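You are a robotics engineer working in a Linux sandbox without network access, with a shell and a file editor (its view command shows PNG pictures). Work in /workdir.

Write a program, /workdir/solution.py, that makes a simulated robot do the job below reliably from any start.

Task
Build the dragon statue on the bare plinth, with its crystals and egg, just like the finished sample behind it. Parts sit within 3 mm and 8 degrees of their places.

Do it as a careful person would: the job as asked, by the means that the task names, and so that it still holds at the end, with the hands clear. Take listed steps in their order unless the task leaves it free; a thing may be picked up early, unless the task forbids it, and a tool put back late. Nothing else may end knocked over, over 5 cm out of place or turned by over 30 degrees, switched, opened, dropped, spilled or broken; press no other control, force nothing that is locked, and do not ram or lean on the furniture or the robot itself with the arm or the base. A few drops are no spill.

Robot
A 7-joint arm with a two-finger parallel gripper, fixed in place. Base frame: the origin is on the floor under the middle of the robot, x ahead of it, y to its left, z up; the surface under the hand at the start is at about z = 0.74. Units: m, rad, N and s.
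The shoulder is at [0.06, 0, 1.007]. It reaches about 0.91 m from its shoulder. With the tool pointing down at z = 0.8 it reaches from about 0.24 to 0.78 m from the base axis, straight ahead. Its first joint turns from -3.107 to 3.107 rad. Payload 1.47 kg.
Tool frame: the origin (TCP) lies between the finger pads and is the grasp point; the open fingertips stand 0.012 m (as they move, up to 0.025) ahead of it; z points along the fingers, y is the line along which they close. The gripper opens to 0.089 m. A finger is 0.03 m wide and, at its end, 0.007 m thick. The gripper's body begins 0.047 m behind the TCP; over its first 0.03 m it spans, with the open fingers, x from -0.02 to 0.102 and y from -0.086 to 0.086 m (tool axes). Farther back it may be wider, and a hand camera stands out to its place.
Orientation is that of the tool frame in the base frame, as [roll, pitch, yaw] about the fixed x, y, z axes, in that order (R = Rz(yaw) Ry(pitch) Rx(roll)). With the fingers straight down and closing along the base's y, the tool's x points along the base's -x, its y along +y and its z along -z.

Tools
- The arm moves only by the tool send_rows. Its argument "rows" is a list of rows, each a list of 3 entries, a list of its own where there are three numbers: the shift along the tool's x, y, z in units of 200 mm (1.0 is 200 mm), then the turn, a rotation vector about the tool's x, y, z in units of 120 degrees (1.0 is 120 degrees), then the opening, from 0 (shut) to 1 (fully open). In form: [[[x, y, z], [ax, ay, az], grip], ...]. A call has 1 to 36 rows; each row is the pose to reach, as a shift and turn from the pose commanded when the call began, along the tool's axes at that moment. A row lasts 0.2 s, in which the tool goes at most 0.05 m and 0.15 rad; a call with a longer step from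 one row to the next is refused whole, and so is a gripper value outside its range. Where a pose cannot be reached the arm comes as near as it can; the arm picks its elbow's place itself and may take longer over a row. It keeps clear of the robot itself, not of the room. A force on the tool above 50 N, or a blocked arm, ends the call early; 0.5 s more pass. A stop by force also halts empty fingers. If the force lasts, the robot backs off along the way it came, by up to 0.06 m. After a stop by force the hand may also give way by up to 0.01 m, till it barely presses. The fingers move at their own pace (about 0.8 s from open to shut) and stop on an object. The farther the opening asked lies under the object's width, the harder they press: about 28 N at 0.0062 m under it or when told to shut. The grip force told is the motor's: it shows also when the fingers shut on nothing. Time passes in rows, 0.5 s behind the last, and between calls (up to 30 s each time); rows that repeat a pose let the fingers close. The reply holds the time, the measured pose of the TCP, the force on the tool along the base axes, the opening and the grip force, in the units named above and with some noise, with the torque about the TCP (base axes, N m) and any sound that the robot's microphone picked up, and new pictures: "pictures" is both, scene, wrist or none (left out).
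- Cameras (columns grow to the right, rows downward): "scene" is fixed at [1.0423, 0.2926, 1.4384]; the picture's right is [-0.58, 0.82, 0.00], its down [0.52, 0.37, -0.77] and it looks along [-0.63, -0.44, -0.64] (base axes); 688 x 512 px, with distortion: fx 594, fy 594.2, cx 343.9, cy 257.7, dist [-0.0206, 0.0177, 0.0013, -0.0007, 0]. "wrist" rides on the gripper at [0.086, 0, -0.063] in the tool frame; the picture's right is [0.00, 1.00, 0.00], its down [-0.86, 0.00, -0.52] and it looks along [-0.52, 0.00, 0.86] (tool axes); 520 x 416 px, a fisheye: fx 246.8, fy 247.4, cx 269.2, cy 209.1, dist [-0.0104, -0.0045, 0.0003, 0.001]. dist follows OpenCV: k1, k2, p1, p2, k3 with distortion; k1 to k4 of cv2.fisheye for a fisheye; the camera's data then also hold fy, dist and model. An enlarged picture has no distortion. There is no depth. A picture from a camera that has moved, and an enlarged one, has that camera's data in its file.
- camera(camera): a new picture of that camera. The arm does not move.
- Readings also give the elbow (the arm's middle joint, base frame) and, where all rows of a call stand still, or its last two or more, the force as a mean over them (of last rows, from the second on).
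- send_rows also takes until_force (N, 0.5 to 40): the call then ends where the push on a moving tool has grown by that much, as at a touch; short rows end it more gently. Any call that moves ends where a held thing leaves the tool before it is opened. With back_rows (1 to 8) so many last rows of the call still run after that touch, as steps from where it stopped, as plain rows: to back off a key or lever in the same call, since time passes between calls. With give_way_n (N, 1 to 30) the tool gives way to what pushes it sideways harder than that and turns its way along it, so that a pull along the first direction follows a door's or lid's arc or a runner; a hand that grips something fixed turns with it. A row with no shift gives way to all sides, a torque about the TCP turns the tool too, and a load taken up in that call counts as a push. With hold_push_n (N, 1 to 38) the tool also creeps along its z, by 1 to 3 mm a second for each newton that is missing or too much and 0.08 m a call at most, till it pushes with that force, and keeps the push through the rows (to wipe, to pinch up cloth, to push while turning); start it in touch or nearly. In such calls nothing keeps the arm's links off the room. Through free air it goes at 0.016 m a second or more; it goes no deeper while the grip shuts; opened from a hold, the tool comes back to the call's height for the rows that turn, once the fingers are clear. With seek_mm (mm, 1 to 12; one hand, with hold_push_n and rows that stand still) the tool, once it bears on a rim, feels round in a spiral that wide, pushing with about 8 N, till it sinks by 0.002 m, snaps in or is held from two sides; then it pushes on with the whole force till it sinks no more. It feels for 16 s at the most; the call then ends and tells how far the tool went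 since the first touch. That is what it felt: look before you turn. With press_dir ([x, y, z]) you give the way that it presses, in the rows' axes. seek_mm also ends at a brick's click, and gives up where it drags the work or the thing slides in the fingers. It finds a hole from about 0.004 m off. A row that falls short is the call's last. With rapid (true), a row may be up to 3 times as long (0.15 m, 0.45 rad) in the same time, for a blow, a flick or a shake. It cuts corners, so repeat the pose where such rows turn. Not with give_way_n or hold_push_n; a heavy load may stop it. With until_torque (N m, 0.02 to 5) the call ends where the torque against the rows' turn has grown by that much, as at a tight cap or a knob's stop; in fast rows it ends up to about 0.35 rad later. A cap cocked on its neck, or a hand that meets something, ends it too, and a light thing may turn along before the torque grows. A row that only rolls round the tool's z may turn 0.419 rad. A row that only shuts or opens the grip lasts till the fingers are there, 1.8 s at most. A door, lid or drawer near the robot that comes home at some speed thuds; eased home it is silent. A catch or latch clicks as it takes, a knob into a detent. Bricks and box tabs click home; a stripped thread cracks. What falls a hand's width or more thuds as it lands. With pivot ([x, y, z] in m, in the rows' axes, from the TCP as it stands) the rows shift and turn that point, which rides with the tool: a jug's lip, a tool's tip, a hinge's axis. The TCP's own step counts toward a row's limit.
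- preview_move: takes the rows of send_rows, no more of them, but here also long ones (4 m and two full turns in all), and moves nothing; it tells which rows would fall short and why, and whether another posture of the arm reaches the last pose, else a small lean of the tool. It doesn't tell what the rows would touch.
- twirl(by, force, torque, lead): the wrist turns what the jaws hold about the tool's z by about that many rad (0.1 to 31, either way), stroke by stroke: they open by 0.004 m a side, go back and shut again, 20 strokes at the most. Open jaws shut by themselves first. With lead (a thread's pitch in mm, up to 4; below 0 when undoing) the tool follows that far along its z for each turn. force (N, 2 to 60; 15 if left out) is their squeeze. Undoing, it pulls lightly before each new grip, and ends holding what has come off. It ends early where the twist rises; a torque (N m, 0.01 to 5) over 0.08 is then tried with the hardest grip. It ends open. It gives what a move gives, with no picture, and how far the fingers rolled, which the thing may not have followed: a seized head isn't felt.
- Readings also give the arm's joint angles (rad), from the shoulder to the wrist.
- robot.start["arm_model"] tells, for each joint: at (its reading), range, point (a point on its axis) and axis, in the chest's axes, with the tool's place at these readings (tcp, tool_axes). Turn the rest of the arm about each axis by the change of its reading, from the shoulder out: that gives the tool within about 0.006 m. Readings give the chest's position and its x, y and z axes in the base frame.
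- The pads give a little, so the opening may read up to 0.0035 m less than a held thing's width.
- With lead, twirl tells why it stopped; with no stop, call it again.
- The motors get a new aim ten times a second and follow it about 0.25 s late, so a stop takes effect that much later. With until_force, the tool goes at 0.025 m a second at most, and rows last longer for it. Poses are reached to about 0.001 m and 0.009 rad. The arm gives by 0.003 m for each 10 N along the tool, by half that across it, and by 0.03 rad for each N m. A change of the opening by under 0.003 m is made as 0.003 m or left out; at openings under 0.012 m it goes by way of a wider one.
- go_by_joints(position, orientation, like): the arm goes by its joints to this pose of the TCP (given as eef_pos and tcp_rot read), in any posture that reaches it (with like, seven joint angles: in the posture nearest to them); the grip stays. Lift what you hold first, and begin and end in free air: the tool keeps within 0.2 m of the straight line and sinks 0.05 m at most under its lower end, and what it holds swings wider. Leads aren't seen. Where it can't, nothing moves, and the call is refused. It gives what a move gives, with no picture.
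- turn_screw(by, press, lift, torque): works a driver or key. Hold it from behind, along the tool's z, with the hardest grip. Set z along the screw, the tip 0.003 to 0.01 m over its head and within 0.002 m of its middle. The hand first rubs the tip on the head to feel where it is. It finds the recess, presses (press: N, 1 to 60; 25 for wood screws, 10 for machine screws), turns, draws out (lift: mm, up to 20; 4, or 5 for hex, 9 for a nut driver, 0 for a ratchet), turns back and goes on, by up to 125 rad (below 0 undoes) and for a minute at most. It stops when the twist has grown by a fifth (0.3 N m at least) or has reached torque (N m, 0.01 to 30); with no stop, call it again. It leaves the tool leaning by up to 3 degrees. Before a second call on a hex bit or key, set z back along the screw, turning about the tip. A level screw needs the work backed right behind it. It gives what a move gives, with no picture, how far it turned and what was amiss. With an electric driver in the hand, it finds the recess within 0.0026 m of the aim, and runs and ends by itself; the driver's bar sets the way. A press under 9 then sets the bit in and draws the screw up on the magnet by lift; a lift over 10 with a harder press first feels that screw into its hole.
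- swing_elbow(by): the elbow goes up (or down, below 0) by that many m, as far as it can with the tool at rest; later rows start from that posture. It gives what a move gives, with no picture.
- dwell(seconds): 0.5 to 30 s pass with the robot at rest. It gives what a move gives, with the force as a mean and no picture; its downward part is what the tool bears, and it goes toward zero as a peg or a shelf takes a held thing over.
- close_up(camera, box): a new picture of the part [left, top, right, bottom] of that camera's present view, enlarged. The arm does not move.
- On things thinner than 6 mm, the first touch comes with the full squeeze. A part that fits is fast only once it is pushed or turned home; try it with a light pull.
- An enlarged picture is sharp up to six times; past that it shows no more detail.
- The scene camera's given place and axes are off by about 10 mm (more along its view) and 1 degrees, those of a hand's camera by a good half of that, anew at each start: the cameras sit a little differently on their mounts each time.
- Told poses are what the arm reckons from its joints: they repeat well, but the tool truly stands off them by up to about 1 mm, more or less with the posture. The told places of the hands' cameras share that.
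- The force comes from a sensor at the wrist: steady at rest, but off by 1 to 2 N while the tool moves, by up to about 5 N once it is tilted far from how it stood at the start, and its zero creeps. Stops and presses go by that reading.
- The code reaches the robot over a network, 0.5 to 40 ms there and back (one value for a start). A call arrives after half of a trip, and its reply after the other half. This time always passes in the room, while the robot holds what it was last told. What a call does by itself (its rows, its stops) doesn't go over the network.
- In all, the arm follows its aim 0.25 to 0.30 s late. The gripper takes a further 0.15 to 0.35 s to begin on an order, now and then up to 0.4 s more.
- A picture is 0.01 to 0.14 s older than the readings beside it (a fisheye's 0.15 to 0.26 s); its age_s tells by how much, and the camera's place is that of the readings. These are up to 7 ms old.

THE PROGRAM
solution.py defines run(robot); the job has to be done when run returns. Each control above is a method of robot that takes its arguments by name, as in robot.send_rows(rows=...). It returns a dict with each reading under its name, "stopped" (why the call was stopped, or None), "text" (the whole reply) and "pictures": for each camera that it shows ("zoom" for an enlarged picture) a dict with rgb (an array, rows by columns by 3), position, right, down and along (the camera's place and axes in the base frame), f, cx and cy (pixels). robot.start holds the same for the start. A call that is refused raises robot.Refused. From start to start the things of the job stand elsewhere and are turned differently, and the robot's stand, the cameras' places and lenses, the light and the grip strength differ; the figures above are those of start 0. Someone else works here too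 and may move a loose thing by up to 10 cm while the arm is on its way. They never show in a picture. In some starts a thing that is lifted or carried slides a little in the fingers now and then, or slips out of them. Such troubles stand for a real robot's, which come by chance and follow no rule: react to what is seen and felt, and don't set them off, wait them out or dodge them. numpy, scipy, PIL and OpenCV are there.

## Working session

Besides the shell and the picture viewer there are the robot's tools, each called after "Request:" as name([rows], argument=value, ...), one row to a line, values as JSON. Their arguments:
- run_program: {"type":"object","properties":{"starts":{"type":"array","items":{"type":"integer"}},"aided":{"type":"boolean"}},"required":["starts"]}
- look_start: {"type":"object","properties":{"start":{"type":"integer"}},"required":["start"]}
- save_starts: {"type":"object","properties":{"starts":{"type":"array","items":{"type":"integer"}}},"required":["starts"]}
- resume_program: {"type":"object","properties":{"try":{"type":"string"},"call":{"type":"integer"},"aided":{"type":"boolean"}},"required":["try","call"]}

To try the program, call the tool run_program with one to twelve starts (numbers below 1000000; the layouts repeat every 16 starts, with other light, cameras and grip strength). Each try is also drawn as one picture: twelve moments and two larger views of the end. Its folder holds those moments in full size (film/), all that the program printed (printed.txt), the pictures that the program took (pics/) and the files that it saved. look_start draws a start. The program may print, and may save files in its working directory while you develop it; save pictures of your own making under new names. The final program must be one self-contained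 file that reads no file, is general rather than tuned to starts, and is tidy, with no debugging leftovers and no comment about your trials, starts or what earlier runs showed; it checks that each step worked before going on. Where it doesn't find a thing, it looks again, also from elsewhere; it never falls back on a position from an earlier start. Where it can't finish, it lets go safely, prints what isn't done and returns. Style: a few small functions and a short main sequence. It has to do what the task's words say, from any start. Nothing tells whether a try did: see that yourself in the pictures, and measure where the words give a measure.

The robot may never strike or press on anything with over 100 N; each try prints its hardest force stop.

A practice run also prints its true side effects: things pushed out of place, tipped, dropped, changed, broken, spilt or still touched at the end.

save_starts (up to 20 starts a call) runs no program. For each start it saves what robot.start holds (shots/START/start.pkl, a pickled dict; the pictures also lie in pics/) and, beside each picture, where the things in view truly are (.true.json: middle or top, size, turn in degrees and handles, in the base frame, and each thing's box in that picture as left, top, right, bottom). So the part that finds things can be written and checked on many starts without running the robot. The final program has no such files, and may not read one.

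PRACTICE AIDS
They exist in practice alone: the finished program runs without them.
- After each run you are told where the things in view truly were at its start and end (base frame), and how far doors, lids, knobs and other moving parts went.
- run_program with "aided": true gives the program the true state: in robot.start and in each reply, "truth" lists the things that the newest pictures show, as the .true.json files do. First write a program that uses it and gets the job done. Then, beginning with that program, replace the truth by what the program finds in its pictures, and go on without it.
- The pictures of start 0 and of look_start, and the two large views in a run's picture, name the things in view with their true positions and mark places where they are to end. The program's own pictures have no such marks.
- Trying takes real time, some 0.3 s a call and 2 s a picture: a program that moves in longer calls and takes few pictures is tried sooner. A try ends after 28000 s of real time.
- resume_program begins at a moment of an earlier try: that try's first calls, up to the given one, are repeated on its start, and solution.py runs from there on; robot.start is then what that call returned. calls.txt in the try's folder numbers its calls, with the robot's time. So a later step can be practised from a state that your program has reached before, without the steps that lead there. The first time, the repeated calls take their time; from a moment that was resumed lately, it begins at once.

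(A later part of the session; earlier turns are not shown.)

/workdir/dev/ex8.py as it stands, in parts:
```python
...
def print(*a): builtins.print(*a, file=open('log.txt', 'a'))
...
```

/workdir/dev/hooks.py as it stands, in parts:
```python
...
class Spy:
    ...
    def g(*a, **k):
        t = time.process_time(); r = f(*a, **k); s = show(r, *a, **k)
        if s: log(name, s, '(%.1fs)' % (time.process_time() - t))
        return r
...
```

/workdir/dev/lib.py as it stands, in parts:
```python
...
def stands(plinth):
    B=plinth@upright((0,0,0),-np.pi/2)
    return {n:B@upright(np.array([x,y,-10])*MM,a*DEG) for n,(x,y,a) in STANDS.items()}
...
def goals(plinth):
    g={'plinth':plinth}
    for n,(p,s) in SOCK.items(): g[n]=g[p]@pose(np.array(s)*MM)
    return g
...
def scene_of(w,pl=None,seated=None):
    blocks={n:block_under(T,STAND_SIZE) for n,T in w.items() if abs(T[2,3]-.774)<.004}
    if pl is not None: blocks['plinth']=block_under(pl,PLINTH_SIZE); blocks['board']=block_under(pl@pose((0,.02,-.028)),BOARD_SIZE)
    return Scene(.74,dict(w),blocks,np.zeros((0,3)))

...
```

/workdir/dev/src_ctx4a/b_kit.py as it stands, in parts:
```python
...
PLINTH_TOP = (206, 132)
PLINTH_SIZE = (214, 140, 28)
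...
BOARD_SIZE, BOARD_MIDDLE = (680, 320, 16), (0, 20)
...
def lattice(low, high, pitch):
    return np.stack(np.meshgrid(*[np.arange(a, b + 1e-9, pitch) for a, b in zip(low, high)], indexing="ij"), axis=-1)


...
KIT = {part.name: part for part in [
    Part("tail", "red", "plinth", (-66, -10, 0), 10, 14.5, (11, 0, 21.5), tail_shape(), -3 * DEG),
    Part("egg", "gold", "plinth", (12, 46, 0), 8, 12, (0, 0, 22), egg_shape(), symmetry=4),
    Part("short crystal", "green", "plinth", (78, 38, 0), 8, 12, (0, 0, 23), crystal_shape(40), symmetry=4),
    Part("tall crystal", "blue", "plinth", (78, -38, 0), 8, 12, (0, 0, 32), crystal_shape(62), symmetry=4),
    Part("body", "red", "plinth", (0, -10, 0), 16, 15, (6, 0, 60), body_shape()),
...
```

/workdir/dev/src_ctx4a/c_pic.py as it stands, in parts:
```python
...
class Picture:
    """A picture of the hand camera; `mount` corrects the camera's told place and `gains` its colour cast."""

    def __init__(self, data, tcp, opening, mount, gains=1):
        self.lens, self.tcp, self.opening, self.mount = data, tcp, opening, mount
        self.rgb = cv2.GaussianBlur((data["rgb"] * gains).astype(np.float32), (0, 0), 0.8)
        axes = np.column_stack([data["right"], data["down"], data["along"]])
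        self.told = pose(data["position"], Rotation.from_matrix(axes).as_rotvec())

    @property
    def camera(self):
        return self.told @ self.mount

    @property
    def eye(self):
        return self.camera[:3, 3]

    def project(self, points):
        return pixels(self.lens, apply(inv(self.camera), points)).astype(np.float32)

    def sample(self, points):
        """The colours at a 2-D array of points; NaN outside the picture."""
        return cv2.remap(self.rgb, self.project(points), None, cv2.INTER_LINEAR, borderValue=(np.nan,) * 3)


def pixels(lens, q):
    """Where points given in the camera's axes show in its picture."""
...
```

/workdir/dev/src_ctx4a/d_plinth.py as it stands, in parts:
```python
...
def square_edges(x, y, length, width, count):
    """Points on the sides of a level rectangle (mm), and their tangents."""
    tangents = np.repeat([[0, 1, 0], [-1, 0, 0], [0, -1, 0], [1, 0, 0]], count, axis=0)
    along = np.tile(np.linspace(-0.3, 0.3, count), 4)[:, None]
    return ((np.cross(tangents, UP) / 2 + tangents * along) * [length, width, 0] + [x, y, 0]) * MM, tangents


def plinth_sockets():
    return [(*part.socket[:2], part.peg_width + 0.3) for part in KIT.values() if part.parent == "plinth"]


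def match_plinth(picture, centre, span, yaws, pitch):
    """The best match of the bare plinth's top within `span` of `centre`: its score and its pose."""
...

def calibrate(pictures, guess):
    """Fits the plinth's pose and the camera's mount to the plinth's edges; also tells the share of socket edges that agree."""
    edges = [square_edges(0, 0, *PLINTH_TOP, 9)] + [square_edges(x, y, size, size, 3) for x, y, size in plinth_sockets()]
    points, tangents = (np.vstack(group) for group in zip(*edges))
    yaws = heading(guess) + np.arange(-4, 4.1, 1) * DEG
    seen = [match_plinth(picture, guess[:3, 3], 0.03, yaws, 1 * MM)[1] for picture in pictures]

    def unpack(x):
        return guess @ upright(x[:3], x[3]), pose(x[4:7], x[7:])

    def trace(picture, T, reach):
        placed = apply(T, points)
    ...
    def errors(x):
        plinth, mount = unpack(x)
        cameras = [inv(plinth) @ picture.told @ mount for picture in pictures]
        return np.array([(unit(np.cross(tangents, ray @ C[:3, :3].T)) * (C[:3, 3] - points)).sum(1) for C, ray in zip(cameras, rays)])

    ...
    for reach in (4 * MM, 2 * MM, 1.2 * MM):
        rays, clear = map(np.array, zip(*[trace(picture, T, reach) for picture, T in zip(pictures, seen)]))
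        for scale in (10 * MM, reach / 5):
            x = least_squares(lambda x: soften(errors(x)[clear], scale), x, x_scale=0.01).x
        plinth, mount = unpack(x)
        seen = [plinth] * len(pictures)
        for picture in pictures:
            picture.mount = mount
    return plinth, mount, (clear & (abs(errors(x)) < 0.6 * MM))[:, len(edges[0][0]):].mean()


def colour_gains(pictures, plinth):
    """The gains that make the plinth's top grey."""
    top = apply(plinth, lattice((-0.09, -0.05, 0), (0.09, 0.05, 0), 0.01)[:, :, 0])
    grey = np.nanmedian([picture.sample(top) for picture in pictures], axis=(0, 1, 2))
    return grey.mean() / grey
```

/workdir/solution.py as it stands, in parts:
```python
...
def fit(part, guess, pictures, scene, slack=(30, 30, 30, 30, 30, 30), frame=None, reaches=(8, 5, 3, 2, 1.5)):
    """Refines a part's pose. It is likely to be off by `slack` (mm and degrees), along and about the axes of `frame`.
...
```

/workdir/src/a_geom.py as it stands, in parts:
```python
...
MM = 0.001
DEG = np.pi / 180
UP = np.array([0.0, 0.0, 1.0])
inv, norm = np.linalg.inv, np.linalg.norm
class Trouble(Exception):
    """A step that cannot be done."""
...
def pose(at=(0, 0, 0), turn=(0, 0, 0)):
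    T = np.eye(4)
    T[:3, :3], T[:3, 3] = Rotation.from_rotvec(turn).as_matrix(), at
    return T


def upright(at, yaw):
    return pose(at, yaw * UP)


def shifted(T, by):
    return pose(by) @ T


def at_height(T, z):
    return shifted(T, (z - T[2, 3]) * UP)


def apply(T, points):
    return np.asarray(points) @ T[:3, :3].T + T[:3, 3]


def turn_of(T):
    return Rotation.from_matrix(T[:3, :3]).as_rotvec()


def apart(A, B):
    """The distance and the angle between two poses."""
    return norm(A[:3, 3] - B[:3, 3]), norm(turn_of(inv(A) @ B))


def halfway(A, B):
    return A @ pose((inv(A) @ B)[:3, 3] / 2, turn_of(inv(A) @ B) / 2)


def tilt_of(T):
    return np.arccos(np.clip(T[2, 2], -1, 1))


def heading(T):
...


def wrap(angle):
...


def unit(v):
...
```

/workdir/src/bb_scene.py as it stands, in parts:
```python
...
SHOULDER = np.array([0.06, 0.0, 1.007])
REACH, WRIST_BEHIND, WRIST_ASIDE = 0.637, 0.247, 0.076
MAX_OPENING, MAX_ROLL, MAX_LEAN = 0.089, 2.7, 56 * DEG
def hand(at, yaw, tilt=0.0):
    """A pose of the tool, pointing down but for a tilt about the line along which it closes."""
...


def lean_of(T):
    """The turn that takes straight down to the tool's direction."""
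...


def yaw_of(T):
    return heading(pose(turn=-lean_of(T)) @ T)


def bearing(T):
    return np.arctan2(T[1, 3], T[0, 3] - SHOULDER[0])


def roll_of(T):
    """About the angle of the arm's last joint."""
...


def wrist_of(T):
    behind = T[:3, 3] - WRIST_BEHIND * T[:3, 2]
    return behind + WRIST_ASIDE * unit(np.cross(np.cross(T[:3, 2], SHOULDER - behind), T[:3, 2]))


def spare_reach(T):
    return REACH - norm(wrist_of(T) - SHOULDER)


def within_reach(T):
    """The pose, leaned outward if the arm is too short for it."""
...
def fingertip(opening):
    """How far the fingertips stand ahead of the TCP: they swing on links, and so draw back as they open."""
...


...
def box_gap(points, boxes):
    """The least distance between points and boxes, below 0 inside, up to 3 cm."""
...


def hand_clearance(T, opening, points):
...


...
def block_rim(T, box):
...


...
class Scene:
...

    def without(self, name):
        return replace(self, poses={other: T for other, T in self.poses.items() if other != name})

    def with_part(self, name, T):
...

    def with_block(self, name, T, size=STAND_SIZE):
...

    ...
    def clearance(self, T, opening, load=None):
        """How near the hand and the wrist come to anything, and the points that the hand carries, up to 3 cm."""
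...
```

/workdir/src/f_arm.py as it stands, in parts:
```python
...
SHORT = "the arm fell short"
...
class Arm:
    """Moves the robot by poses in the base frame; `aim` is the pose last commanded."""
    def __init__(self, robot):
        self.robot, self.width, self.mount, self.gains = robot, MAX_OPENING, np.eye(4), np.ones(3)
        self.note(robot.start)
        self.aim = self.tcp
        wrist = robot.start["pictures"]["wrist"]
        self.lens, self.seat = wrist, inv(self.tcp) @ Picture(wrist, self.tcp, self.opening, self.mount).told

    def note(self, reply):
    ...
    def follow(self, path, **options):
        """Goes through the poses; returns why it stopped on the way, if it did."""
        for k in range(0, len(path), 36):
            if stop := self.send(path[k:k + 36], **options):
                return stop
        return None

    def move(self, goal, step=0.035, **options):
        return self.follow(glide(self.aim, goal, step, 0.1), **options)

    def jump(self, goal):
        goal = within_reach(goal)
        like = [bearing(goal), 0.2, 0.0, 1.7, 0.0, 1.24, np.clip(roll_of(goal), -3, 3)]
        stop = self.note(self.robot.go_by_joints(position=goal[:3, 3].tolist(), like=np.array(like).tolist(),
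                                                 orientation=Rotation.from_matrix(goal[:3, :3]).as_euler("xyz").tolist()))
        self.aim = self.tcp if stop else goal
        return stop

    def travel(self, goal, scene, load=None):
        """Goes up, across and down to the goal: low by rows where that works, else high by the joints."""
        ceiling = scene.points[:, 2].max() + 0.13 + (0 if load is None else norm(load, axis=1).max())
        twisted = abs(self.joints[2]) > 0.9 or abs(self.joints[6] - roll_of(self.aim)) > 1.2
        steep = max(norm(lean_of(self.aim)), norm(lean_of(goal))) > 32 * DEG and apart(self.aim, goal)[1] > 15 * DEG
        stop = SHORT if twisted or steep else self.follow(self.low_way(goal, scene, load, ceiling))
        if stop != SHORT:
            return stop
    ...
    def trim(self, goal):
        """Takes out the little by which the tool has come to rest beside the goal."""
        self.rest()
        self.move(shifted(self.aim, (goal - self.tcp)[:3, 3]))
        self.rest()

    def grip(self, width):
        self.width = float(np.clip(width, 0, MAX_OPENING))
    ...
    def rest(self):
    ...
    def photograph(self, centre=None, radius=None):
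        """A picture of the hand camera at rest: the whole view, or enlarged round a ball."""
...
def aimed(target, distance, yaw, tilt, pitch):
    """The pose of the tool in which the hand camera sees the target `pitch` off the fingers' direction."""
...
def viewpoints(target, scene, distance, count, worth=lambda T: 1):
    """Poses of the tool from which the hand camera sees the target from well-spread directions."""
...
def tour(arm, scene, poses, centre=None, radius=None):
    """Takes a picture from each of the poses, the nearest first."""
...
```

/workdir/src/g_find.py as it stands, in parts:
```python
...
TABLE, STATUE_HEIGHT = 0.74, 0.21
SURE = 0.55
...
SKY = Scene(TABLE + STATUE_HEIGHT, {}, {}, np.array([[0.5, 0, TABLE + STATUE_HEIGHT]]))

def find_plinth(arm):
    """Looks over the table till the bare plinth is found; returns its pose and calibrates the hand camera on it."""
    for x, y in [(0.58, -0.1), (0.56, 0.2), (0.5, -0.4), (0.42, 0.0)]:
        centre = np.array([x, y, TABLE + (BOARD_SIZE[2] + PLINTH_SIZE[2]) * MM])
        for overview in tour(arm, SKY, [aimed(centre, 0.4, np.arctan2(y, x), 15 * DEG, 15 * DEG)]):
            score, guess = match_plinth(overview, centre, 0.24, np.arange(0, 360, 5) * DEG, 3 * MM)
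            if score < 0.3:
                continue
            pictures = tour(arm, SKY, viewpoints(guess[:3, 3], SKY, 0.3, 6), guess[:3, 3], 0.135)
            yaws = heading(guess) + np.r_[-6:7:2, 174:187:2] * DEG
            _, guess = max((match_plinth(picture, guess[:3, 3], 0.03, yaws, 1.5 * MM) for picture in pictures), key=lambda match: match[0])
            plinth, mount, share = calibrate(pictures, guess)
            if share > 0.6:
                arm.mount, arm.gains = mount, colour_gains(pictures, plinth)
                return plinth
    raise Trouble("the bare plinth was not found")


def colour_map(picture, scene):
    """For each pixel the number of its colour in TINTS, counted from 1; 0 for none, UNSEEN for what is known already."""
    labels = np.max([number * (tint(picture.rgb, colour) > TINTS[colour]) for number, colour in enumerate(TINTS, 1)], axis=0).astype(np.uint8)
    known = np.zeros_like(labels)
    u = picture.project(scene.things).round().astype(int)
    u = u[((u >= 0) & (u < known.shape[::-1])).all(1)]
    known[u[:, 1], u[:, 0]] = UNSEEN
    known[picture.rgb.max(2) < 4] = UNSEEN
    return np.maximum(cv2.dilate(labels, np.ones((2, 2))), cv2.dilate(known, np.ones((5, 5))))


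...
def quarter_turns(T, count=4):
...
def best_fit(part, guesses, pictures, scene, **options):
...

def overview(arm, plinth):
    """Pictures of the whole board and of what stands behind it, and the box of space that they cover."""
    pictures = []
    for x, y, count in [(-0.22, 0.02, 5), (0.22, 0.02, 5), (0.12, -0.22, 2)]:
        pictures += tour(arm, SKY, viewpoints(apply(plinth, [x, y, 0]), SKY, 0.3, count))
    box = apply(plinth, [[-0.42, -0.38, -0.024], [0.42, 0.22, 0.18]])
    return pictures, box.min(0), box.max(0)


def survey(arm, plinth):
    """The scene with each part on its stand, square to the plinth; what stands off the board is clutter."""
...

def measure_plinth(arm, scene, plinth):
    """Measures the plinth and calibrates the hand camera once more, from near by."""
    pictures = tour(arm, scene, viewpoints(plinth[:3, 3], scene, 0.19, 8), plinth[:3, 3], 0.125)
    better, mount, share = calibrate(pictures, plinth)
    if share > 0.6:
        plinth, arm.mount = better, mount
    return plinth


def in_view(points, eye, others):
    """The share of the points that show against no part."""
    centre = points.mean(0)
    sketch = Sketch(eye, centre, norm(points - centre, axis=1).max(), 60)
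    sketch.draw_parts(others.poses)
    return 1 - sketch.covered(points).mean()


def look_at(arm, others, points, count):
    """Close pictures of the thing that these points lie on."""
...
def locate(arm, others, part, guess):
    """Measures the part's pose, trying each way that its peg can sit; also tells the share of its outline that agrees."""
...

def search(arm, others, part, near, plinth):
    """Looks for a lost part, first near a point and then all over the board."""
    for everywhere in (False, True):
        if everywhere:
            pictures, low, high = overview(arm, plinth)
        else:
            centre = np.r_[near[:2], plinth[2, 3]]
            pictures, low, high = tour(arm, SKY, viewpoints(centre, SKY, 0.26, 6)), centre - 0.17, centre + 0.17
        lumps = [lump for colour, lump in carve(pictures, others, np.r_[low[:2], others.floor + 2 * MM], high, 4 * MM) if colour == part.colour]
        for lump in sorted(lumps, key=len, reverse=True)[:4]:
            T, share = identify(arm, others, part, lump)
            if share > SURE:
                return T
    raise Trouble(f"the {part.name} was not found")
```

```bash
cd /workdir && cp -r src dev/src_ctx5a && python3 - <<'E'
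import re
def sub(f,a,b,n=1):
    s=open(f).read(); assert s.count(a)>=1,(f,a); open(f,'w').write(s.replace(a,b) if n==0 else s.replace(a,b,n))
f='src/bb_scene.py'
sub(f,'''def yaw_of(T):
    return heading(pose(turn=-lean_of(T)) @ T)


def bearing(T):
    return np.arctan2(T[1, 3], T[0, 3] - SHOULDER[0])
''','''def yaw_of(T):
    """The tool's heading with its lean taken out."""
    x, y = (T[..., k, 0] * (1 - T[..., 2, 2]) + T[..., k, 2] * T[..., 2, 0] for k in (0, 1))
    return np.arctan2(y, x)


def bearing(T):
    return np.arctan2(T[..., 1, 3], T[..., 0, 3] - SHOULDER[0])
''')
sub(f,'''    behind = T[:3, 3] - WRIST_BEHIND * T[:3, 2]
    return behind + WRIST_ASIDE * unit(np.cross(np.cross(T[:3, 2], SHOULDER - behind), T[:3, 2]))
''','''    along = T[..., :3, 2]
    behind = T[..., :3, 3] - WRIST_BEHIND * along
    return behind + WRIST_ASIDE * unit(np.cross(np.cross(along, SHOULDER - behind), along))
''')
sub(f,'REACH - norm(wrist_of(T) - SHOULDER)','REACH - norm(wrist_of(T) - SHOULDER, axis=-1)')
sub(f,'''    def without(self, name):''','''    @property
    def plinth(self):
        return self.blocks["plinth"][0]

    def home(self, part):
        """The pose in which the part belongs."""
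        return (self.plinth if part.parent == "plinth" else self.home(KIT[part.parent])) @ pose(np.array(part.socket) * MM)

    def seated(self, part):
        """Whether the part sits in its place, as far as it was seen."""
        if part.name not in self.poses:
            return False
        off = inv(self.home(part)) @ self.poses[part.name]
        angle = tilt_of(off) if part.symmetry == 4 else norm(turn_of(off))
        return abs(off[2, 3]) < 2.5 * MM and norm(off[:3, 3]) < 3.5 * MM and angle < 7.5 * DEG

    def without(self, name):''')
f='src/d_plinth.py'
sub(f,'''def plinth_sockets():
    return [(*part.socket[:2], part.peg_width + 0.3) for part in KIT.values() if part.parent == "plinth"]
''','''def plinth_sockets(filled=()):
    return [(*part.socket[:2], part.peg_width + 0.3) for part in KIT.values() if part.parent == "plinth" and part.name not in filled]
''')
sub(f,'''def calibrate(pictures, guess):
    """Fits the plinth's pose and the camera's mount to the plinth's edges; also tells the share of socket edges that agree."""
    edges = [square_edges(0, 0, *PLINTH_TOP, 9)] + [square_edges(x, y, size, size, 3) for x, y, size in plinth_sockets()]
''','''def calibrate(pictures, guess, filled=()):
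    """Fits the plinth's pose to its edges, and the camera's mount too while it is bare; also tells the share of edges that agree."""
    edges = [square_edges(0, 0, *PLINTH_TOP, 9)] + [square_edges(x, y, size, size, 3) for x, y, size in plinth_sockets(filled)]
''')
sub(f,'''        return guess @ upright(x[:3], x[3]), pose(x[4:7], x[7:])
''','''        return guess @ upright(x[:3], x[3]), pictures[0].mount if filled else pose(x[4:7], x[7:])
''')
sub(f,'''(clear & (abs(errors(x)) < 0.6 * MM))[:, len(edges[0][0]):].mean()''','''(clear & (abs(errors(x)) < 0.6 * MM)).mean()''')
f='src/f_arm.py'
sub(f,'''            self.aim = self.tcp
        return stop

    def follow''','''            self.rest()
            self.aim = self.tcp
        return stop

    def follow''')
sub(f,'''        stop = self.note(self.robot.go_by_joints(position=goal[:3, 3].tolist(), like=np.array(like).tolist(),
                                                 orientation=Rotation.from_matrix(goal[:3, :3]).as_euler("xyz").tolist()))
''','''        try:
            stop = self.note(self.robot.go_by_joints(position=goal[:3, 3].tolist(), like=np.array(like).tolist(),
                                                     orientation=Rotation.from_matrix(goal[:3, :3]).as_euler("xyz").tolist()))
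        except self.robot.Refused:
            return SHORT
''')
f='src/g_find.py'
s=open(f).read()
a=s.index('def find_plinth'); b=s.index('def colour_map')
s=s[:a]+'''def seek_plinth(arm, centre, span, yaws, filled=()):
    """Looks for the plinth within `span` of a point and calibrates the hand camera on it; returns its pose, or None."""
    for picture in tour(arm, SKY, [aimed(centre, 0.4, np.arctan2(centre[1], centre[0]), 15 * DEG, 15 * DEG)]):
        _, guess = match_plinth(picture, centre, span, yaws, 3 * MM)
        pictures = tour(arm, SKY, viewpoints(guess[:3, 3], SKY, 0.3, 6), guess[:3, 3], 0.135)
        yaws = [yaw for yaw in yaws if abs(np.sin(yaw - heading(guess))) < 0.1]
        _, guess = max((match_plinth(view, guess[:3, 3], 0.03, yaws, 1.5 * MM) for view in pictures), key=lambda match: match[0])
        plinth, mount, share = calibrate(pictures, guess, filled)
        if share > SURE:
            arm.mount, arm.gains = mount, arm.gains * colour_gains(pictures, plinth)
            return plinth
    return None


def find_plinth(arm):
    """Looks over the table till the bare plinth is found."""
    for x, y in [(0.58, -0.1), (0.56, 0.2), (0.5, -0.4), (0.42, 0.0)]:
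        plinth = seek_plinth(arm, np.array([x, y, TABLE + (BOARD_SIZE[2] + PLINTH_SIZE[2]) * MM]), 0.24, np.arange(0, 360, 5) * DEG)
        if plinth is not None:
            return plinth
    raise Trouble("the bare plinth was not found")


def follow_plinth(arm, scene):
    """The scene with the plinth measured anew, in case it has moved, and with what sits on it."""
    filled = [name for name, part in KIT.items() if scene.seated(part)]
    plinth = seek_plinth(arm, scene.plinth[:3, 3], 0.12, heading(scene.plinth) + np.arange(-45, 46, 5) * DEG, filled)
    if plinth is None:
        return scene
    moved = {name: plinth @ inv(scene.plinth) @ scene.poses[name] for name in filled}
    return replace(scene, poses={**scene.poses, **moved}).with_block("plinth", plinth, PLINTH_SIZE)


'''+s[b:]
a=s.index('def measure_plinth'); b=s.index('def in_view')
s=s[:a]+'''def refine_plinth(arm, scene):
    """The scene with the bare plinth measured from near by, which also calibrates the hand camera better."""
    centre = scene.plinth[:3, 3]
    plinth, mount, share = calibrate(tour(arm, scene, viewpoints(centre, scene, 0.19, 8), centre, 0.125), scene.plinth)
    if share < SURE:
        return follow_plinth(arm, scene)
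    arm.mount = mount
    return scene.with_block("plinth", plinth, PLINTH_SIZE)


'''+s[b:]
s=s.replace('def search(arm, others, part, near, plinth):','def search(arm, others, part, near):').replace('overview(arm, plinth)\n        else:','overview(arm, others.plinth)\n        else:').replace('np.r_[near[:2], plinth[2, 3]]','np.r_[near[:2], others.plinth[2, 3]]')
s=s.replace('''    raise Trouble(f"the {part.name} was not found")
''','''    return None


def squared(scene, part, T):
    """The pose, set upright and square to the plinth if the part stands straight in its stand or its socket."""
    seats = [scene.home(part), scene.blocks.get(part.name, scene.blocks["plinth"])[0]]
    if tilt_of(T) > 4 * DEG or min(apart(T, seat)[0] for seat in seats) > 8 * MM:
        return T
    yaw = heading(scene.plinth) + np.round(wrap(heading(T) - heading(scene.plinth)) / (90 * DEG)) * 90 * DEG
    return upright(apply(T, part.centre_of_mass), yaw) @ pose(-part.centre_of_mass)


def find(arm, scene, part):
    """The scene with the part's pose measured anew, or without the part if it is nowhere to be found."""
    others, last = scene.without(part.name), scene.poses.get(part.name)
    T, share = (None, 0) if last is None else locate(arm, others, part, last)
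    if share < SURE:
        T = search(arm, others, part, (arm.tcp if last is None else last)[:3, 3])
    return others if T is None else others.with_part(part.name, T)
''')
open(f,'w').write(s)
E
cat > src/h_plan.py <<'E'
# ---------------------------------------------------------------- choosing a grasp and a place

PAD = np.array([15, 18.5]) * MM
PICK_PLAY, RELEASE_PLAY = 13 * MM, 8 * MM


@dataclass
class Grasp:
    """The tool's pose in the part's frame, the part's width between the pads, and how unsure the hold is."""
    tool: np.ndarray
    width: float
    risk: float = 0


@dataclass
class Place:
    """A pose in which to let go of a part, the height of the ground under it, and how awkward it is to go on from there."""
    name: str
    pose: np.ndarray
    ground: float
    cost: float = 0


def squeeze(points, spots, margin=0.0):
    """Closes the pads on points given in the tool's axes, with their middles at each of the spots (x, z).

    Returns for both pads how far out they stop and where they touch."""
    under = (abs(points[:, ::2] - spots[:, None]) < PAD + margin).all(2)
    out = np.multiply.outer([1, -1], points[:, 1])[:, None]
    weights = under * np.exp(out / MM) + 1e-99
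    return np.where(under, out, -1).max(2), weights @ points / weights.sum(2, keepdims=True)


def proper_grasps(part):
    """Grasps of the upright part from above, with the fingertips clear of what it stands on."""
    grasps = []
    for yaw in part.grip_yaw + np.arange(0, 360, 90 if part.symmetry == 4 else 180) * DEG:
        for tilt in np.arange(-35, 36, 2.5) * DEG:
            pads = hand(np.array(part.grip) * MM, yaw, tilt)
            pads = at_height(pads, max(pads[2, 3], PAD @ [abs(np.sin(tilt)), np.cos(tilt)] + 3 * MM))
            width = 2 * squeeze(apply(inv(pads), part.surface), np.zeros((1, 2)))[0].max()
            grasps.append(Grasp(pads @ pose((PAD[1] - fingertip(width)) * UP), width))
    return grasps


def loose_grasps(part, T):
    """Grasps of a part that lies anyhow: the pads close level on two opposite sides, near its centre of mass."""
    surface, centre = apply(T, part.surface[::1 + len(part.surface) // 800]), apply(T, part.centre_of_mass)
    low, high = (apply(T, part.corners)[:, 2] - centre[2]).min(), (surface[:, 2] - centre[2]).max()
    spread = min(part.radius + 10 * MM, 50 * MM)
    tips = lattice((-spread, low + 1.5 * MM), (spread, max(high - 6 * MM, low + 2 * MM)), 4 * MM).reshape(-1, 2)
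    grasps = []
    for yaw in np.arctan2(T[1, 2], T[0, 2]) + np.arange(0, 180, 10) * DEG:
        for tilt in np.arange(-54, 55, 9) * DEG:
            axes, sin, cos = hand(centre, yaw, tilt), np.sin(tilt), np.cos(tilt)
            points, spots = apply(inv(axes), surface), (tips + [0, PAD @ [abs(sin), cos]]) @ [[cos, sin], [sin, -cos]]
            (inner, _), (stops, touch), (outer, _) = (squeeze(points, spots, margin) for margin in (-3 * MM, 0, 3 * MM))
            widths = stops.sum(0)
            skew = norm((touch[0] - touch[1])[:, ::2], axis=1) / np.maximum(widths, MM)
            risks = 1 + 10 * skew + (outer - inner).sum(0) / (2 * MM) + norm(touch.mean(0), axis=1) / (20 * MM)
            for k in np.flatnonzero((risks < 9) & (widths > 6 * MM) & (widths < MAX_OPENING - PICK_PLAY)):
                at = [spots[k, 0], (stops[0, k] - stops[1, k]) / 2, spots[k, 1] + PAD[1] - fingertip(widths[k])]
                grasps += [Grasp(inv(T) @ axes @ upright(at, flip), widths[k], risks[k]) for flip in (0, np.pi)]
    return grasps


def strain(T):
    """How awkward poses of the tool are for the arm; infinite where they can't be had."""
    lean, roll = np.arccos(np.clip(-T[..., 2, 2], -1, 1)), abs(roll_of(T))
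    possible = (lean < MAX_LEAN) & (roll < MAX_ROLL + 0.2) & (spare_reach(shifted(T, 0.04 * UP)) > 0)
    return np.where(possible, 4 * lean + 0.15 * roll + 10 * np.maximum(roll - MAX_ROLL, 0), np.inf)


def tools_of(grasps):
    return np.reshape([grasp.tool for grasp in grasps], (-1, 4, 4))


def efforts(places, grasps):
    """How awkward it is to bring the part to each place with each grasp; infinite where a finger would meet the ground."""
    tools, (widths, risks) = tools_of(grasps), np.reshape([(grasp.width, grasp.risk) for grasp in grasps], (-1, 2)).T
    rows = []
    for place in places:
        T = place.pose @ tools
        lowest = T[:, 2, 3] + fingertip(widths) * T[:, 2, 2] - PAD[0] * abs(T[:, 2, 0]) - (widths / 2 + 13 * MM) * abs(T[:, 2, 1])
        rows.append(np.where(lowest > place.ground + 1 * MM, place.cost + risks + strain(T), np.inf))
    return np.array(rows).reshape(len(places), len(grasps))


def outlook(starts, places, grasps):
    """For each start, how awkward it is at best to get the part from there to one of the places."""
    tools, onward = tools_of(grasps), efforts(places, grasps).min(0, initial=np.inf)
    return [(strain(T @ tools) + onward).min(initial=40) for T in starts]


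def crowding(part, T, grasp, play, others):
    """How tight it is for the hand on its way to and from the part at T; infinite where it would touch something."""
    way = [within_reach(shifted(T @ grasp.tool, rise * UP)) for rise in (0, 0.02, 0.04, 0.07, 0.1)]
    opening, own = min(grasp.width + play, MAX_OPENING), apply(T, part.surface)
    if min(others.clearance(tool, opening) for tool in way[:2]) < 0.5 * MM:
        return np.inf
    gap = min(min(hand_clearance(tool, opening, others.things), hand_clearance(tool, opening, own) + 6 * MM) for tool in way)
    return np.inf if gap < 1 * MM else max(10 - gap / MM, 0)


def best_move(part, start, places, grasps, others):
    """The best grasp and place, or None; there is no start if the part is in the hand already."""
    tools = tools_of(grasps)
    costs, best, choice = efforts(places, grasps) + (0 if start is None else strain(start @ tools)), np.inf, None
    for _ in range(300):
        if costs.min(initial=np.inf) >= best:
            break
        i, k = np.unravel_index(costs.argmin(), costs.shape)
        at_start = 0 if start is None else crowding(part, start, grasps[k], PICK_PLAY, others)
        at_end = 0 if at_start == np.inf else crowding(part, places[i].pose, grasps[k], RELEASE_PLAY, others)
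        if costs[i, k] + max(at_start, at_end) < best:
            best, choice = costs[i, k] + max(at_start, at_end), (grasps[k], places[i])
        alike = norm(tools[:, :3, :3] - tools[k, :3, :3], axis=(1, 2)) < 0.05
        costs[:, alike] += min(at_start, 1)
        costs[i, alike] += min(at_end, 1)
        costs[i if at_start < np.inf else slice(None), k] = np.inf
    return choice


def sockets(name, seats, costs, part):
    """Places with the peg in a socket, all the way or far enough to stay there."""
    return [Place(name, shifted(seat, rise * MM * UP), seat[2, 3], cost + rise / 2)
            for seat, cost in zip(seats, costs) for rise in np.arange(0, part.peg_length - 5.5, 2)]


def goal_places(scene, part):
    """The part's own socket, between where it should be and where the part under it was seen."""
    seat = scene.home(part)
    if part.parent in scene.poses:
        seen = halfway(seat, scene.poses[part.parent] @ pose(np.array(part.socket) * MM))
        seat = upright([*seen[:2, 3], seat[2, 3]], heading(seen))
    return sockets("goal", quarter_turns(seat, part.symmetry), [0, 20, 20, 20], part)


def stand_places(scene, part):
    seats = quarter_turns(scene.blocks[part.name][0]) if part.name in scene.blocks else []
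    return sockets("stand", seats, outlook(seats, goal_places(scene, part), proper_grasps(part)), part)


def free_spot(scene):
    """The point on the board, in easy reach, with the most room round it."""
    board, box = scene.blocks["board"]
    spots = apply(board, lattice(box[0, 0] * [1, 1, 0] + [0.06, 0.06, 0], box[0, 1] - [0.06, 0.06, 0], 0.01).reshape(-1, 3))
    taken = np.vstack([scene.things, *(block_rim(*block) for name, block in scene.blocks.items() if name != "board")])
    room = cKDTree(taken[:, :2]).query(spots[:, :2])[0] * [box_gap(spot[None], scene.blocks["plinth"][1]) > 0.01 for spot in apply(inv(scene.plinth), spots)]
    return spots[np.argmax(room - 0.1 * norm(spots[:, :2], axis=1))]


def resting_turns(part):
    """Ways in which the part lies still on a flat top."""
    faces, downs = ConvexHull(part.corners - part.centre_of_mass).equations, []
    for *down, offset in faces[np.argsort(-faces[:, 3])]:
        if (faces @ [*-offset * np.array(down), 1]).max() < 1e-5 and all(np.dot(down, other) < 0.7 for other in downs):
            downs.append(down)
    return [pose(turn=Rotation.align_vectors([-UP], [down])[0].as_rotvec()) for down in downs[:6]]


def laid(part, turn, spot):
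    """The pose of the part, turned so, lying on the spot."""
    points = part.corners @ turn[:3, :3].T
    return pose(spot - [*(points.min(0) + points.max(0))[:2] / 2, points[:, 2].min()], turn_of(turn))


def board_places(scene, part):
    """Places to lay the part down, so that it can be taken better."""
    spot, onward, places = free_spot(scene), stand_places(scene, part) + goal_places(scene, part), []
    for turn in resting_turns(part):
        poses = [laid(part, upright((0, 0, 0), yaw * DEG) @ turn, spot) for yaw in range(0, 360, 20)]
        costs = outlook(poses, onward, loose_grasps(part, poses[0]))
        places += [Place("board", T, spot[2], cost) for T, cost in zip(poses, costs) if scene.gap(apply(T, part.surface) + 3 * MM * UP) > 1 * MM]
    return places


def plan(others, part, start, grasps, failed=()):
    """A grasp and a place that bring the part nearer to its goal, or None. A part held anyhow goes back on its stand first."""
    ways = {"goal": goal_places, "stand": stand_places, "board": board_places}
    for name in ("goal", "stand", "board") if all(grasp.risk == 0 for grasp in grasps) else ("stand", "goal", "board"):
        if failed.count(name) < 2 and (choice := best_move(part, start, ways[name](others, part), grasps, others)):
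            return choice
    return None


E
git rm -q --cached src/h_hand.py 2>/dev/null; rm src/h_hand.py
cat > src/i_hand.py <<'E'
# ---------------------------------------------------------------- picking and putting

HOVER = 0.05
GIVE = np.array([0.15, 0.15, 0.25]) * MM
PROBES = [(0, 0), (2.5, 0), (-2.5, 0), (0, 2.5), (0, -2.5), (5, 0), (-5, 0), (2.5, 2.5), (-2.5, -2.5), (2.5, -2.5), (-2.5, 2.5)]


def holding(arm):
    return arm.width == 0 and arm.opening > 3 * MM


def relieve(arm, free):
    """Gives way to the force that has come on top of `free`."""
    arm.rest()
    arm.move(shifted(arm.aim, (arm.force - free) * GIVE))


def release(arm):
    arm.grip(max(arm.opening + RELEASE_PLAY, arm.width))
    arm.move(shifted(arm.aim, 0.09 * UP), step=0.015)


def pick(arm, scene, part, grasp):
    """Closes the fingers on the part; tells whether they hold what they should."""
    tool = scene.poses[part.name] @ grasp.tool
    arm.width = min(grasp.width + PICK_PLAY, MAX_OPENING)
    if arm.travel(shifted(tool, HOVER * UP), scene) or arm.move(tool, until_force=6):
        return False
    arm.trim(tool)
    free = arm.force
    arm.grip(0)
    relieve(arm, free)
    return holding(arm) and abs(arm.opening - grasp.width) < 8 * MM


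def see_in_hand(arm, others, part, grasp):
    """The grasp as it really is: the part may have slid down or swung between the pads."""
    expected = arm.tcp @ inv(grasp.tool)
    picture = arm.photograph(apply(expected, part.middle), part.radius + 0.015)
    _, touch = squeeze(apply(inv(grasp.tool), part.surface), np.array([[0, fingertip(grasp.width) - PAD[1]]]))
    pads = upright(apply(arm.tcp, touch.mean(0)[0]), yaw_of(arm.tcp))
    slack = (0.7, 0.4, 3, 2.5, 3, 2) if grasp.risk == 0 else (2, 1, 2, 6, 6, 6)
    T, share = fit(part, expected, [picture], others, slack, pads, (6, 4, 2.5, 1.5, 1.5))
    if share < 0.7 and holding(arm):
        moves = [pads @ pose(-slide * MM * UP, (0, swing * DEG, 0)) @ inv(pads) for slide in range(0, 26, 5) for swing in range(-48, 49, 12)]
        other, better = best_fit(part, [move @ expected for move in moves], [picture], others, slack=(2, 1, 3, 5, 6, 5), frame=pads, reaches=(6, 3, 2, 1.5))
        T = other if better > max(share + 0.1, 0.4) else T
    return Grasp(inv(T) @ arm.tcp, arm.opening, grasp.risk)


def sink(arm, seat, free):
    """Lowers the peg, giving way to side forces, till it goes no deeper; returns how far it stays above its seat."""
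    before = np.inf
    while holding(arm):
        arm.move(at_height(arm.aim, seat[2, 3] - 8 * MM), step=1 * MM, until_force=3)
        if not 0.3 * MM < before - arm.tcp[2, 3] or arm.tcp[2, 3] < seat[2, 3] - 5 * MM:
            break
        before = arm.tcp[2, 3]
        arm.move(shifted(arm.aim, -2 * MM * UP))
        relieve(arm, free)
    return arm.tcp[2, 3] - seat[2, 3]


def plug_in(arm, part, grasp, place):
    """Feels the peg into the socket and presses it home lightly; tells whether it went in."""
    seat, length = at_height(place.pose, place.ground) @ grasp.tool, part.peg_length * MM
    for x, y in PROBES:
        above = shifted(seat, apply(upright((0, 0, 0), yaw_of(seat)), [x * MM, y * MM, length + 5 * MM]))
        arm.move(above, step=0.01, until_force=6)
        arm.trim(above)
        free = arm.force
        left = sink(arm, seat, free)
        for twist in (4, -8, 13, -18):
            if length - 5 * MM < left < length - 1.5 * MM:
                axis = pose((arm.aim @ inv(grasp.tool))[:3, 3])
                arm.move(axis @ upright((0, 0, 0), twist * DEG) @ inv(axis) @ arm.aim)
                left = sink(arm, seat, free)
        if not holding(arm) or left < -5 * MM:
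            break
        if left < length - 5 * MM:
            arm.move(shifted(arm.aim, -0.012 * UP), step=1 * MM, until_force=8)
            relieve(arm, free)
            return holding(arm)
        arm.move(at_height(arm.aim, seat[2, 3] + length + 5 * MM), step=5 * MM)
    return False


def set_down(arm):
    """Lowers what the hand holds till it touches."""
    arm.move(at_height(arm.aim, TABLE + 0.015), step=4 * MM, until_force=3)
    return holding(arm)


def put(arm, others, part, grasp):
    """Carries the held part to the best place that takes it; returns its pose there, or None if that isn't known."""
    failed, seen = [], False
    for _ in range(14):
        if not holding(arm) or not (choice := plan(others, part, None, [grasp], failed)):
            break
        place = choice[1]
        above = shifted(place.pose @ grasp.tool, HOVER * UP)
        distance, angle = apart(above, arm.aim)
        if not seen or distance > 0.03 or angle > 15 * DEG:
            stop = arm.travel(above, others, apply(inv(grasp.tool), part.surface[::7]))
            failed += [place.name] if stop else []
            grasp, seen = see_in_hand(arm, others, part, grasp) if holding(arm) else grasp, True
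        elif place.name == "board":
            arm.move(above)
            return arm.tcp @ inv(grasp.tool) if set_down(arm) else None
        elif plug_in(arm, part, grasp, place):
            return at_height(place.pose, place.ground)
        else:
            failed, seen = failed + [place.name], False
    if holding(arm):
        arm.travel(hand(free_spot(others) + 0.15 * UP, 0, 30 * DEG), others, apply(inv(grasp.tool), part.surface[::7]))
        set_down(arm)
    return None


def move(arm, scene, part):
    """Moves the part a step nearer to its goal; returns the scene as it then should be."""
    others, start = scene.without(part.name), squared(scene, part, scene.poses[part.name])
    choice = plan(others, part, start, proper_grasps(part) if tilt_of(start) < 25 * DEG else loose_grasps(part, start))
    if not choice:
        raise Trouble(f"there is no way to take the {part.name}")
    T = start
    if pick(arm, others.with_part(part.name, start), part, choice[0]):
        arm.move(shifted(arm.aim, 0.025 * UP), step=7 * MM)
        T = put(arm, others, part, choice[0])
    release(arm)
    return others if T is None else others.with_part(part.name, T)


E
cat > src/j_job.py <<'E'
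# ---------------------------------------------------------------- the job

MOVES = 8


def install(arm, scene, part):
    """Looks at the part and moves it, till it is seen in its place; returns the scene as last seen."""
    loaded = any(child.parent == part.name and scene.seated(child) for child in KIT.values())
    try:
        for done in range(MOVES + 1):
            scene = find(arm, scene, part)
            if done and not scene.seated(part):
                scene = follow_plinth(arm, scene)
            if scene.seated(part) or part.name not in scene.poses or loaded or done == MOVES:
                break
            scene = move(arm, scene, part)
    except Trouble as trouble:
        print(trouble)
    return scene


def inspect(arm, scene):
    """The names of the parts that are not seen in their places on the statue."""
    seated = [part for part in KIT.values() if scene.seated(part)]
    points = np.vstack([scene.plinth[:3, 3], *(apply(scene.poses[part.name], part.surface) for part in seated)])
    pictures, good = look_at(arm, scene, points, 8), []
    for part in seated:
        T, share = fit(part, scene.poses[part.name], pictures, scene.without(part.name), slack=(5, 5, 5, 5, 5, 3), reaches=(5, 3, 2, 1.5))
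        good += [part.name] if share > SURE and scene.with_part(part.name, T).seated(part) else []
    return [name for name in KIT if name not in good]


def build(arm):
    """Plugs in each part, inspects the statue and mends what is amiss; returns the names of the parts that are not in place."""
    scene, amiss = refine_plinth(arm, survey(arm, find_plinth(arm))), list(KIT)
    for _ in range(3):
        for part in (KIT[name] for name in amiss):
            if part.parent == "plinth" or scene.seated(KIT[part.parent]):
                scene = install(arm, scene, part)
        if not (amiss := inspect(arm, scene)):
            break
    return [name for name in amiss if not scene.seated(KIT[name])]


def run(robot):
    arm = Arm(robot)
    try:
        amiss = build(arm)
        print("Not in place: " + ", ".join(amiss) if amiss else "The statue is built.")
    except (Trouble, robot.Refused) as trouble:
        print("The statue is not finished:", trouble)
    if holding(arm):
        set_down(arm)
        release(arm)
    arm.move(at_height(arm.aim, max(arm.aim[2, 3], TABLE + STATUE_HEIGHT + 0.13)))
E
cat > dev/t21.py <<'E'
from lib import *
for P in [(.69,-.19,.784),(.54,-.09,.784)]:
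    pl=upright(P,np.pi/2); w=stands(pl); sc=scene_of(w,pl); g=goals(pl)
    for n,part in KIT.items():
        t=time.time(); o=sc.without(n); gr,p=plan(o,part,w[n],proper_grasps(part)); t1=time.time()-t
        T=w[n]@gr.tool; print('%-14s %s rise %.0f yaw %4.0f lean %3.0f w %.1f crowd %.1f %.1f  %.1fs'%(n,p.name,(p.pose[2,3]-p.ground)/MM,yaw_of(T)/DEG,norm(lean_of(T))/DEG,gr.width/MM,crowding(part,w[n],gr,PICK_PLAY,o),crowding(part,p.pose,gr,RELEASE_PLAY,o),t1),heading(inv(g[n])@p.pose)/DEG,(free_spot(o)-P)/MM)
        sc=sc.with_part(n,g[n])
E
python3 dev/t21.py
```

```text
tail           goal rise 0 yaw  -93 lean   5 w 20.0 crowd 0.0 0.0  0.2s 0.0 [-120.  100.  -28.]
egg            goal rise 0 yaw   90 lean   0 w 24.6 crowd 0.0 0.0  0.1s 0.0 [-120.  100.  -28.]
short crystal  goal rise 0 yaw   -0 lean   0 w 19.2 crowd 0.0 0.0  0.1s 0.0 [-120.  100.  -28.]
tall crystal   goal rise 0 yaw   -0 lean   2 w 19.1 crowd 0.0 0.0  0.0s 0.0 [-120.  100.  -28.]
body           goal rise 0 yaw  -90 lean   0 w 49.1 crowd 0.0 0.0  0.0s 0.0 [-120.  120.  -28.]
neck           goal rise 0 yaw   -0 lean  20 w 21.6 crowd 0.0 0.1  0.0s 0.0 [-120.  120.  -28.]
right wing     goal rise 0 yaw  -58 lean  23 w 11.0 crowd 0.0 0.0  0.0s 0.0 [-120.  120.  -28.]
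left wing      goal rise 0 yaw   58 lean   8 w 11.2 crowd 0.0 7.7  2.0s 0.0 [-120.  120.  -28.]
head           goal rise 0 yaw  -90 lean   0 w 26.7 crowd 0.0 1.1  0.4s 0.0 [-120.  120.  -28.]
tail           goal rise 0 yaw  -93 lean   5 w 20.0 crowd 0.0 0.0  0.2s 0.0 [-120.   90.  -28.]
egg            goal rise 0 yaw   90 lean   0 w 24.6 crowd 0.0 0.0  0.1s 0.0 [-120.   90.  -28.]
short crystal  goal rise 0 yaw   -0 lean   0 w 19.2 crowd 0.0 0.0  0.1s 0.0 [-120.   90.  -28.]
tall crystal   goal rise 0 yaw   -0 lean   0 w 19.1 crowd 0.0 0.0  0.0s 0.0 [-120.   90.  -28.]
body           goal rise 0 yaw   90 lean   0 w 49.1 crowd 0.0 0.0  0.0s 0.0 [-120.  120.  -28.]
neck           goal rise 0 yaw  180 lean   0 w 21.6 crowd 0.0 0.1  0.1s 0.0 [-120.  120.  -28.]
right wing     goal rise 0 yaw  -58 lean   0 w 11.5 crowd 0.0 0.0  0.0s 0.0 [-120.  120.  -28.]
left wing      goal rise 0 yaw   58 lean   0 w 11.2 crowd 0.0 7.6  4.1s 0.0 [-120.  120.  -28.]
head           goal rise 0 yaw   90 lean   0 w 26.7 crowd 0.0 1.1  0.4s 0.0 [-120.  120.  -28.]
```

```bash
cd /workdir && cat > dev/t28.py <<'E'
from lib import *
rng=np.random.default_rng(int(sys.argv[2]) if len(sys.argv)>2 else 0)
P=(.64,-.14,.784); pl=upright(P,np.pi/2); w=stands(pl); sc=scene_of(w,pl); g=goals(pl)
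for n,part in KIT.items():
    o=sc.without(n)
    if sys.argv[1]=='all' or n.split()[0] in sys.argv[1]:
      for turn in resting_turns(part):
        while True:
            k=rng.random(); spot=w[n][:3,3]*k+g[n][:3,3]*(1-k)+rng.normal(0,.03,3); loc=apply(inv(pl),spot)
            spot[2]=.784 if (abs(loc[:2])<[.09,.06]).all() else .756
            T=laid(part,upright((0,0,0),rng.random()*6.3)@turn,spot)
            if o.gap(apply(T,part.surface)+[0,0,.003])>.001: break
        s='%-13s tilt %3.0f down %s at %s top %4.0f:'%(n,tilt_of(T)/DEG,(-T[2,:3]).round(1),((spot-P)/MM).round(),np.arctan2(T[1,2],T[0,2])/DEG)
        for step in range(4):
            t=time.time(); gs=proper_grasps(part) if tilt_of(T)<25*DEG else loose_grasps(part,T); t1=time.time()-t
            c=plan(o,part,T,gs)
            if not c: s+=' NONE (%d) %.0fs'%(len(gs),time.time()-t); break
            gr,p=c; s+=' | %s(n%d r%.1f w%.0f l%.0f>%.0f up%.0f %.0f+%.0fs)'%(p.name,len(gs),gr.risk,gr.width/MM,norm(lean_of(T@gr.tool))/DEG,norm(lean_of(p.pose@gr.tool))/DEG,(p.pose[2,3]-p.ground)/MM,t1,time.time()-t-t1)
            if p.name!='board': break
            T=p.pose
        print(s,flush=True)
    sc=sc.with_part(n,g[n])
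E
timeout 560 python3 dev/t28.py "tail egg short tall neck head"
```

```text
tail          tilt 136 down [-0.3 -0.6  0.7] at [ 48. -89.   0.] top  107: | board(n16352 r2.7 w65 l0>0 up20 2+14s) | board(n16352 r7.9 w29 l54>44 up16 2+16s) | stand(n28582 r5.3 w11 l45>51 up0 4+4s)
tail          tilt  54 down [ 0.   0.8 -0.6] at [ -2. -85.   0.] top -130: | stand(n17274 r4.1 w55 l36>19 up0 2+0s)
tail          tilt  44 down [-0.7  0.1 -0.7] at [  8. -61.   0.] top -169: | stand(n33854 r2.4 w20 l45>1 up0 4+0s)
tail          tilt  83 down [ 0.9 -0.4 -0.1] at [-102. -123.  -28.] top -119: | stand(n28582 r6.0 w65 l45>51 up0 4+1s)
egg           tilt  88 down [ 0.4  0.9 -0. ] at [-55. 266. -28.] top   62: | board(n18540 r4.0 w30 l0>0 up12 1+15s) | stand(n18540 r6.9 w22 l54>44 up4 1+3s)
egg           tilt  88 down [-0.9  0.4 -0. ] at [-58. 134. -28.] top -178: | board(n18516 r2.2 w45 l9>9 up12 1+18s) | stand(n18516 r1.2 w25 l54>34 up0 1+0s)
egg           tilt  88 down [ 0.9 -0.4 -0. ] at [-33. 133. -28.] top   71: | board(n18546 r1.0 w25 l27>27 up12 1+23s) | stand(n18546 r4.8 w26 l36>55 up2 1+1s)
egg           tilt  88 down [-0.4 -0.9 -0. ] at [-112.  138.  -28.] top   37: | board(n18530 r3.1 w25 l0>0 up12 1+24s) | board(n18530 r1.0 w25 l0>0 up12 1+18s) | board(n18530 r1.0 w25 l0>0 up12 1+18s) | board(n18530 r1.0 w25 l0>0 up12 1+18s)
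egg           tilt 101 down [0.9 0.4 0.2] at [-39.  13.   0.] top   26: | board(n19186 r1.0 w25 l0>0 up15 1+10s) | stand(n19186 r2.2 w25 l54>47 up0 1+0s)
egg           tilt 101 down [-0.4  0.9  0.2] at [-145.  149.  -28.] top -136: | stand(n19206 r2.2 w25 l54>47 up0 1+0s)
short crystal tilt  86 down [ 0.  -1.  -0.1] at [ 24. 134. -28.] top   34: | board(n11738 r4.1 w49 l9>9 up8 1+10s) | stand(n11738 r1.9 w19 l36>50 up0 1+0s)
short crystal tilt  86 down [-1.   0.  -0.1] at [-38. 131. -28.] top   26: | board(n11770 r4.3 w48 l0>0 up8 1+16s) | stand(n11770 r3.6 w19 l45>45 up0 1+3s)
short crystal tilt  86 down [ 1.   0.  -0.1] at [ 24. 236. -28.] top  170: | stand(n11674 r5.1 w21 l45>49 up6 1+4s)
short crystal tilt  86 down [-0.   1.  -0.1] at [-46. 224. -28.] top   22: NONE (12530) 15s
short crystal tilt   0 down [ 0. -0. -1.] at [-62. 146. -28.] top   -0: NONE (116) 12s
tall crystal  tilt  88 down [-0. -1. -0.] at [ 81.  60. -28.] top  -91: | board(n10080 r1.3 w73 l0>0 up8 1+19s) | stand(n10080 r5.4 w22 l54>44 up0 1+2s)
tall crystal  tilt  88 down [-1.  0. -0.] at [ -43. -157.  -28.] top  108: | board(n9930 r3.7 w20 l0>0 up8 1+19s) | stand(n9930 r1.9 w19 l45>43 up0 1+0s)
tall crystal  tilt  88 down [ 1.  0. -0.] at [-22. -49.   0.] top   50: | stand(n9878 r4.7 w20 l45>47 up0 1+2s)
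tall crystal  tilt  88 down [-0.  1. -0.] at [-91. -98. -28.] top -117: | stand(n10004 r3.0 w20 l45>44 up0 1+0s)
tall crystal  tilt   0 down [-0. -0. -1.] at [-135. -129.  -28.] top    0: | goal(n116 r0.0 w19 l0>0 up0 0+0s)
neck          tilt  93 down [-0.  1.  0.] at [ -32. -161.  -28.] top  105: | board(n16028 r2.4 w63 l0>0 up12 1+26s) | board(n16028 r2.1 w31 l0>0 up12 1+24s) | board(n16028 r2.1 w31 l0>0 up12 1+24s) | board(n16028 r2.1 w31 l0>0 up12 1+23s)
neck          tilt  93 down [-0. -1.  0.] at [ 43. -68.   0.] top -126: | board(n16050 r2.3 w51 l0>0 up12 1+28s) | stand(n16050 r6.5 w22 l54>54 up0 1+1s)
neck          tilt  84 down [ 1.   0.  -0.1] at [ -35. -131.  -28.] top -150: | stand(n17592 r4.2 w20 l54>32 up0 2+0s)
neck          tilt  54 down [-0.8 -0.  -0.6] at [ 46. -85.   0.] top   33: | stand(n39384 r2.7 w20 l0>54 up0 4+0s)
neck          tilt 180 down [0. 0. 1.] at [  -5. -131.  -28.] top  103: | board(n65688 r3.4 w26 l54>38 up12 5+23s) | stand(n16050 r6.8 w42 l45>55 up0 1+3s)
neck          tilt   0 down [-0. -0. -1.] at [ -22. -189.  -28.] top    0: | goal(n58 r0.0 w22 l0>0 up0 0+0s)
head          tilt  72 down [ 0.2 -0.9 -0.3] at [26. 64.  0.] top   18: | stand(n10064 r5.6 w63 l27>50 up4 4+1s)
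head          tilt  72 down [ 0.2  0.9 -0.3] at [-40. 132. -28.] top  -64: | stand(n9786 r6.2 w6 l36>48 up6 4+5s)
head          tilt 117 down [ 0.4 -0.8  0.5] at [-11.  65.   0.] top  -98: NONE (18412) 31s
```

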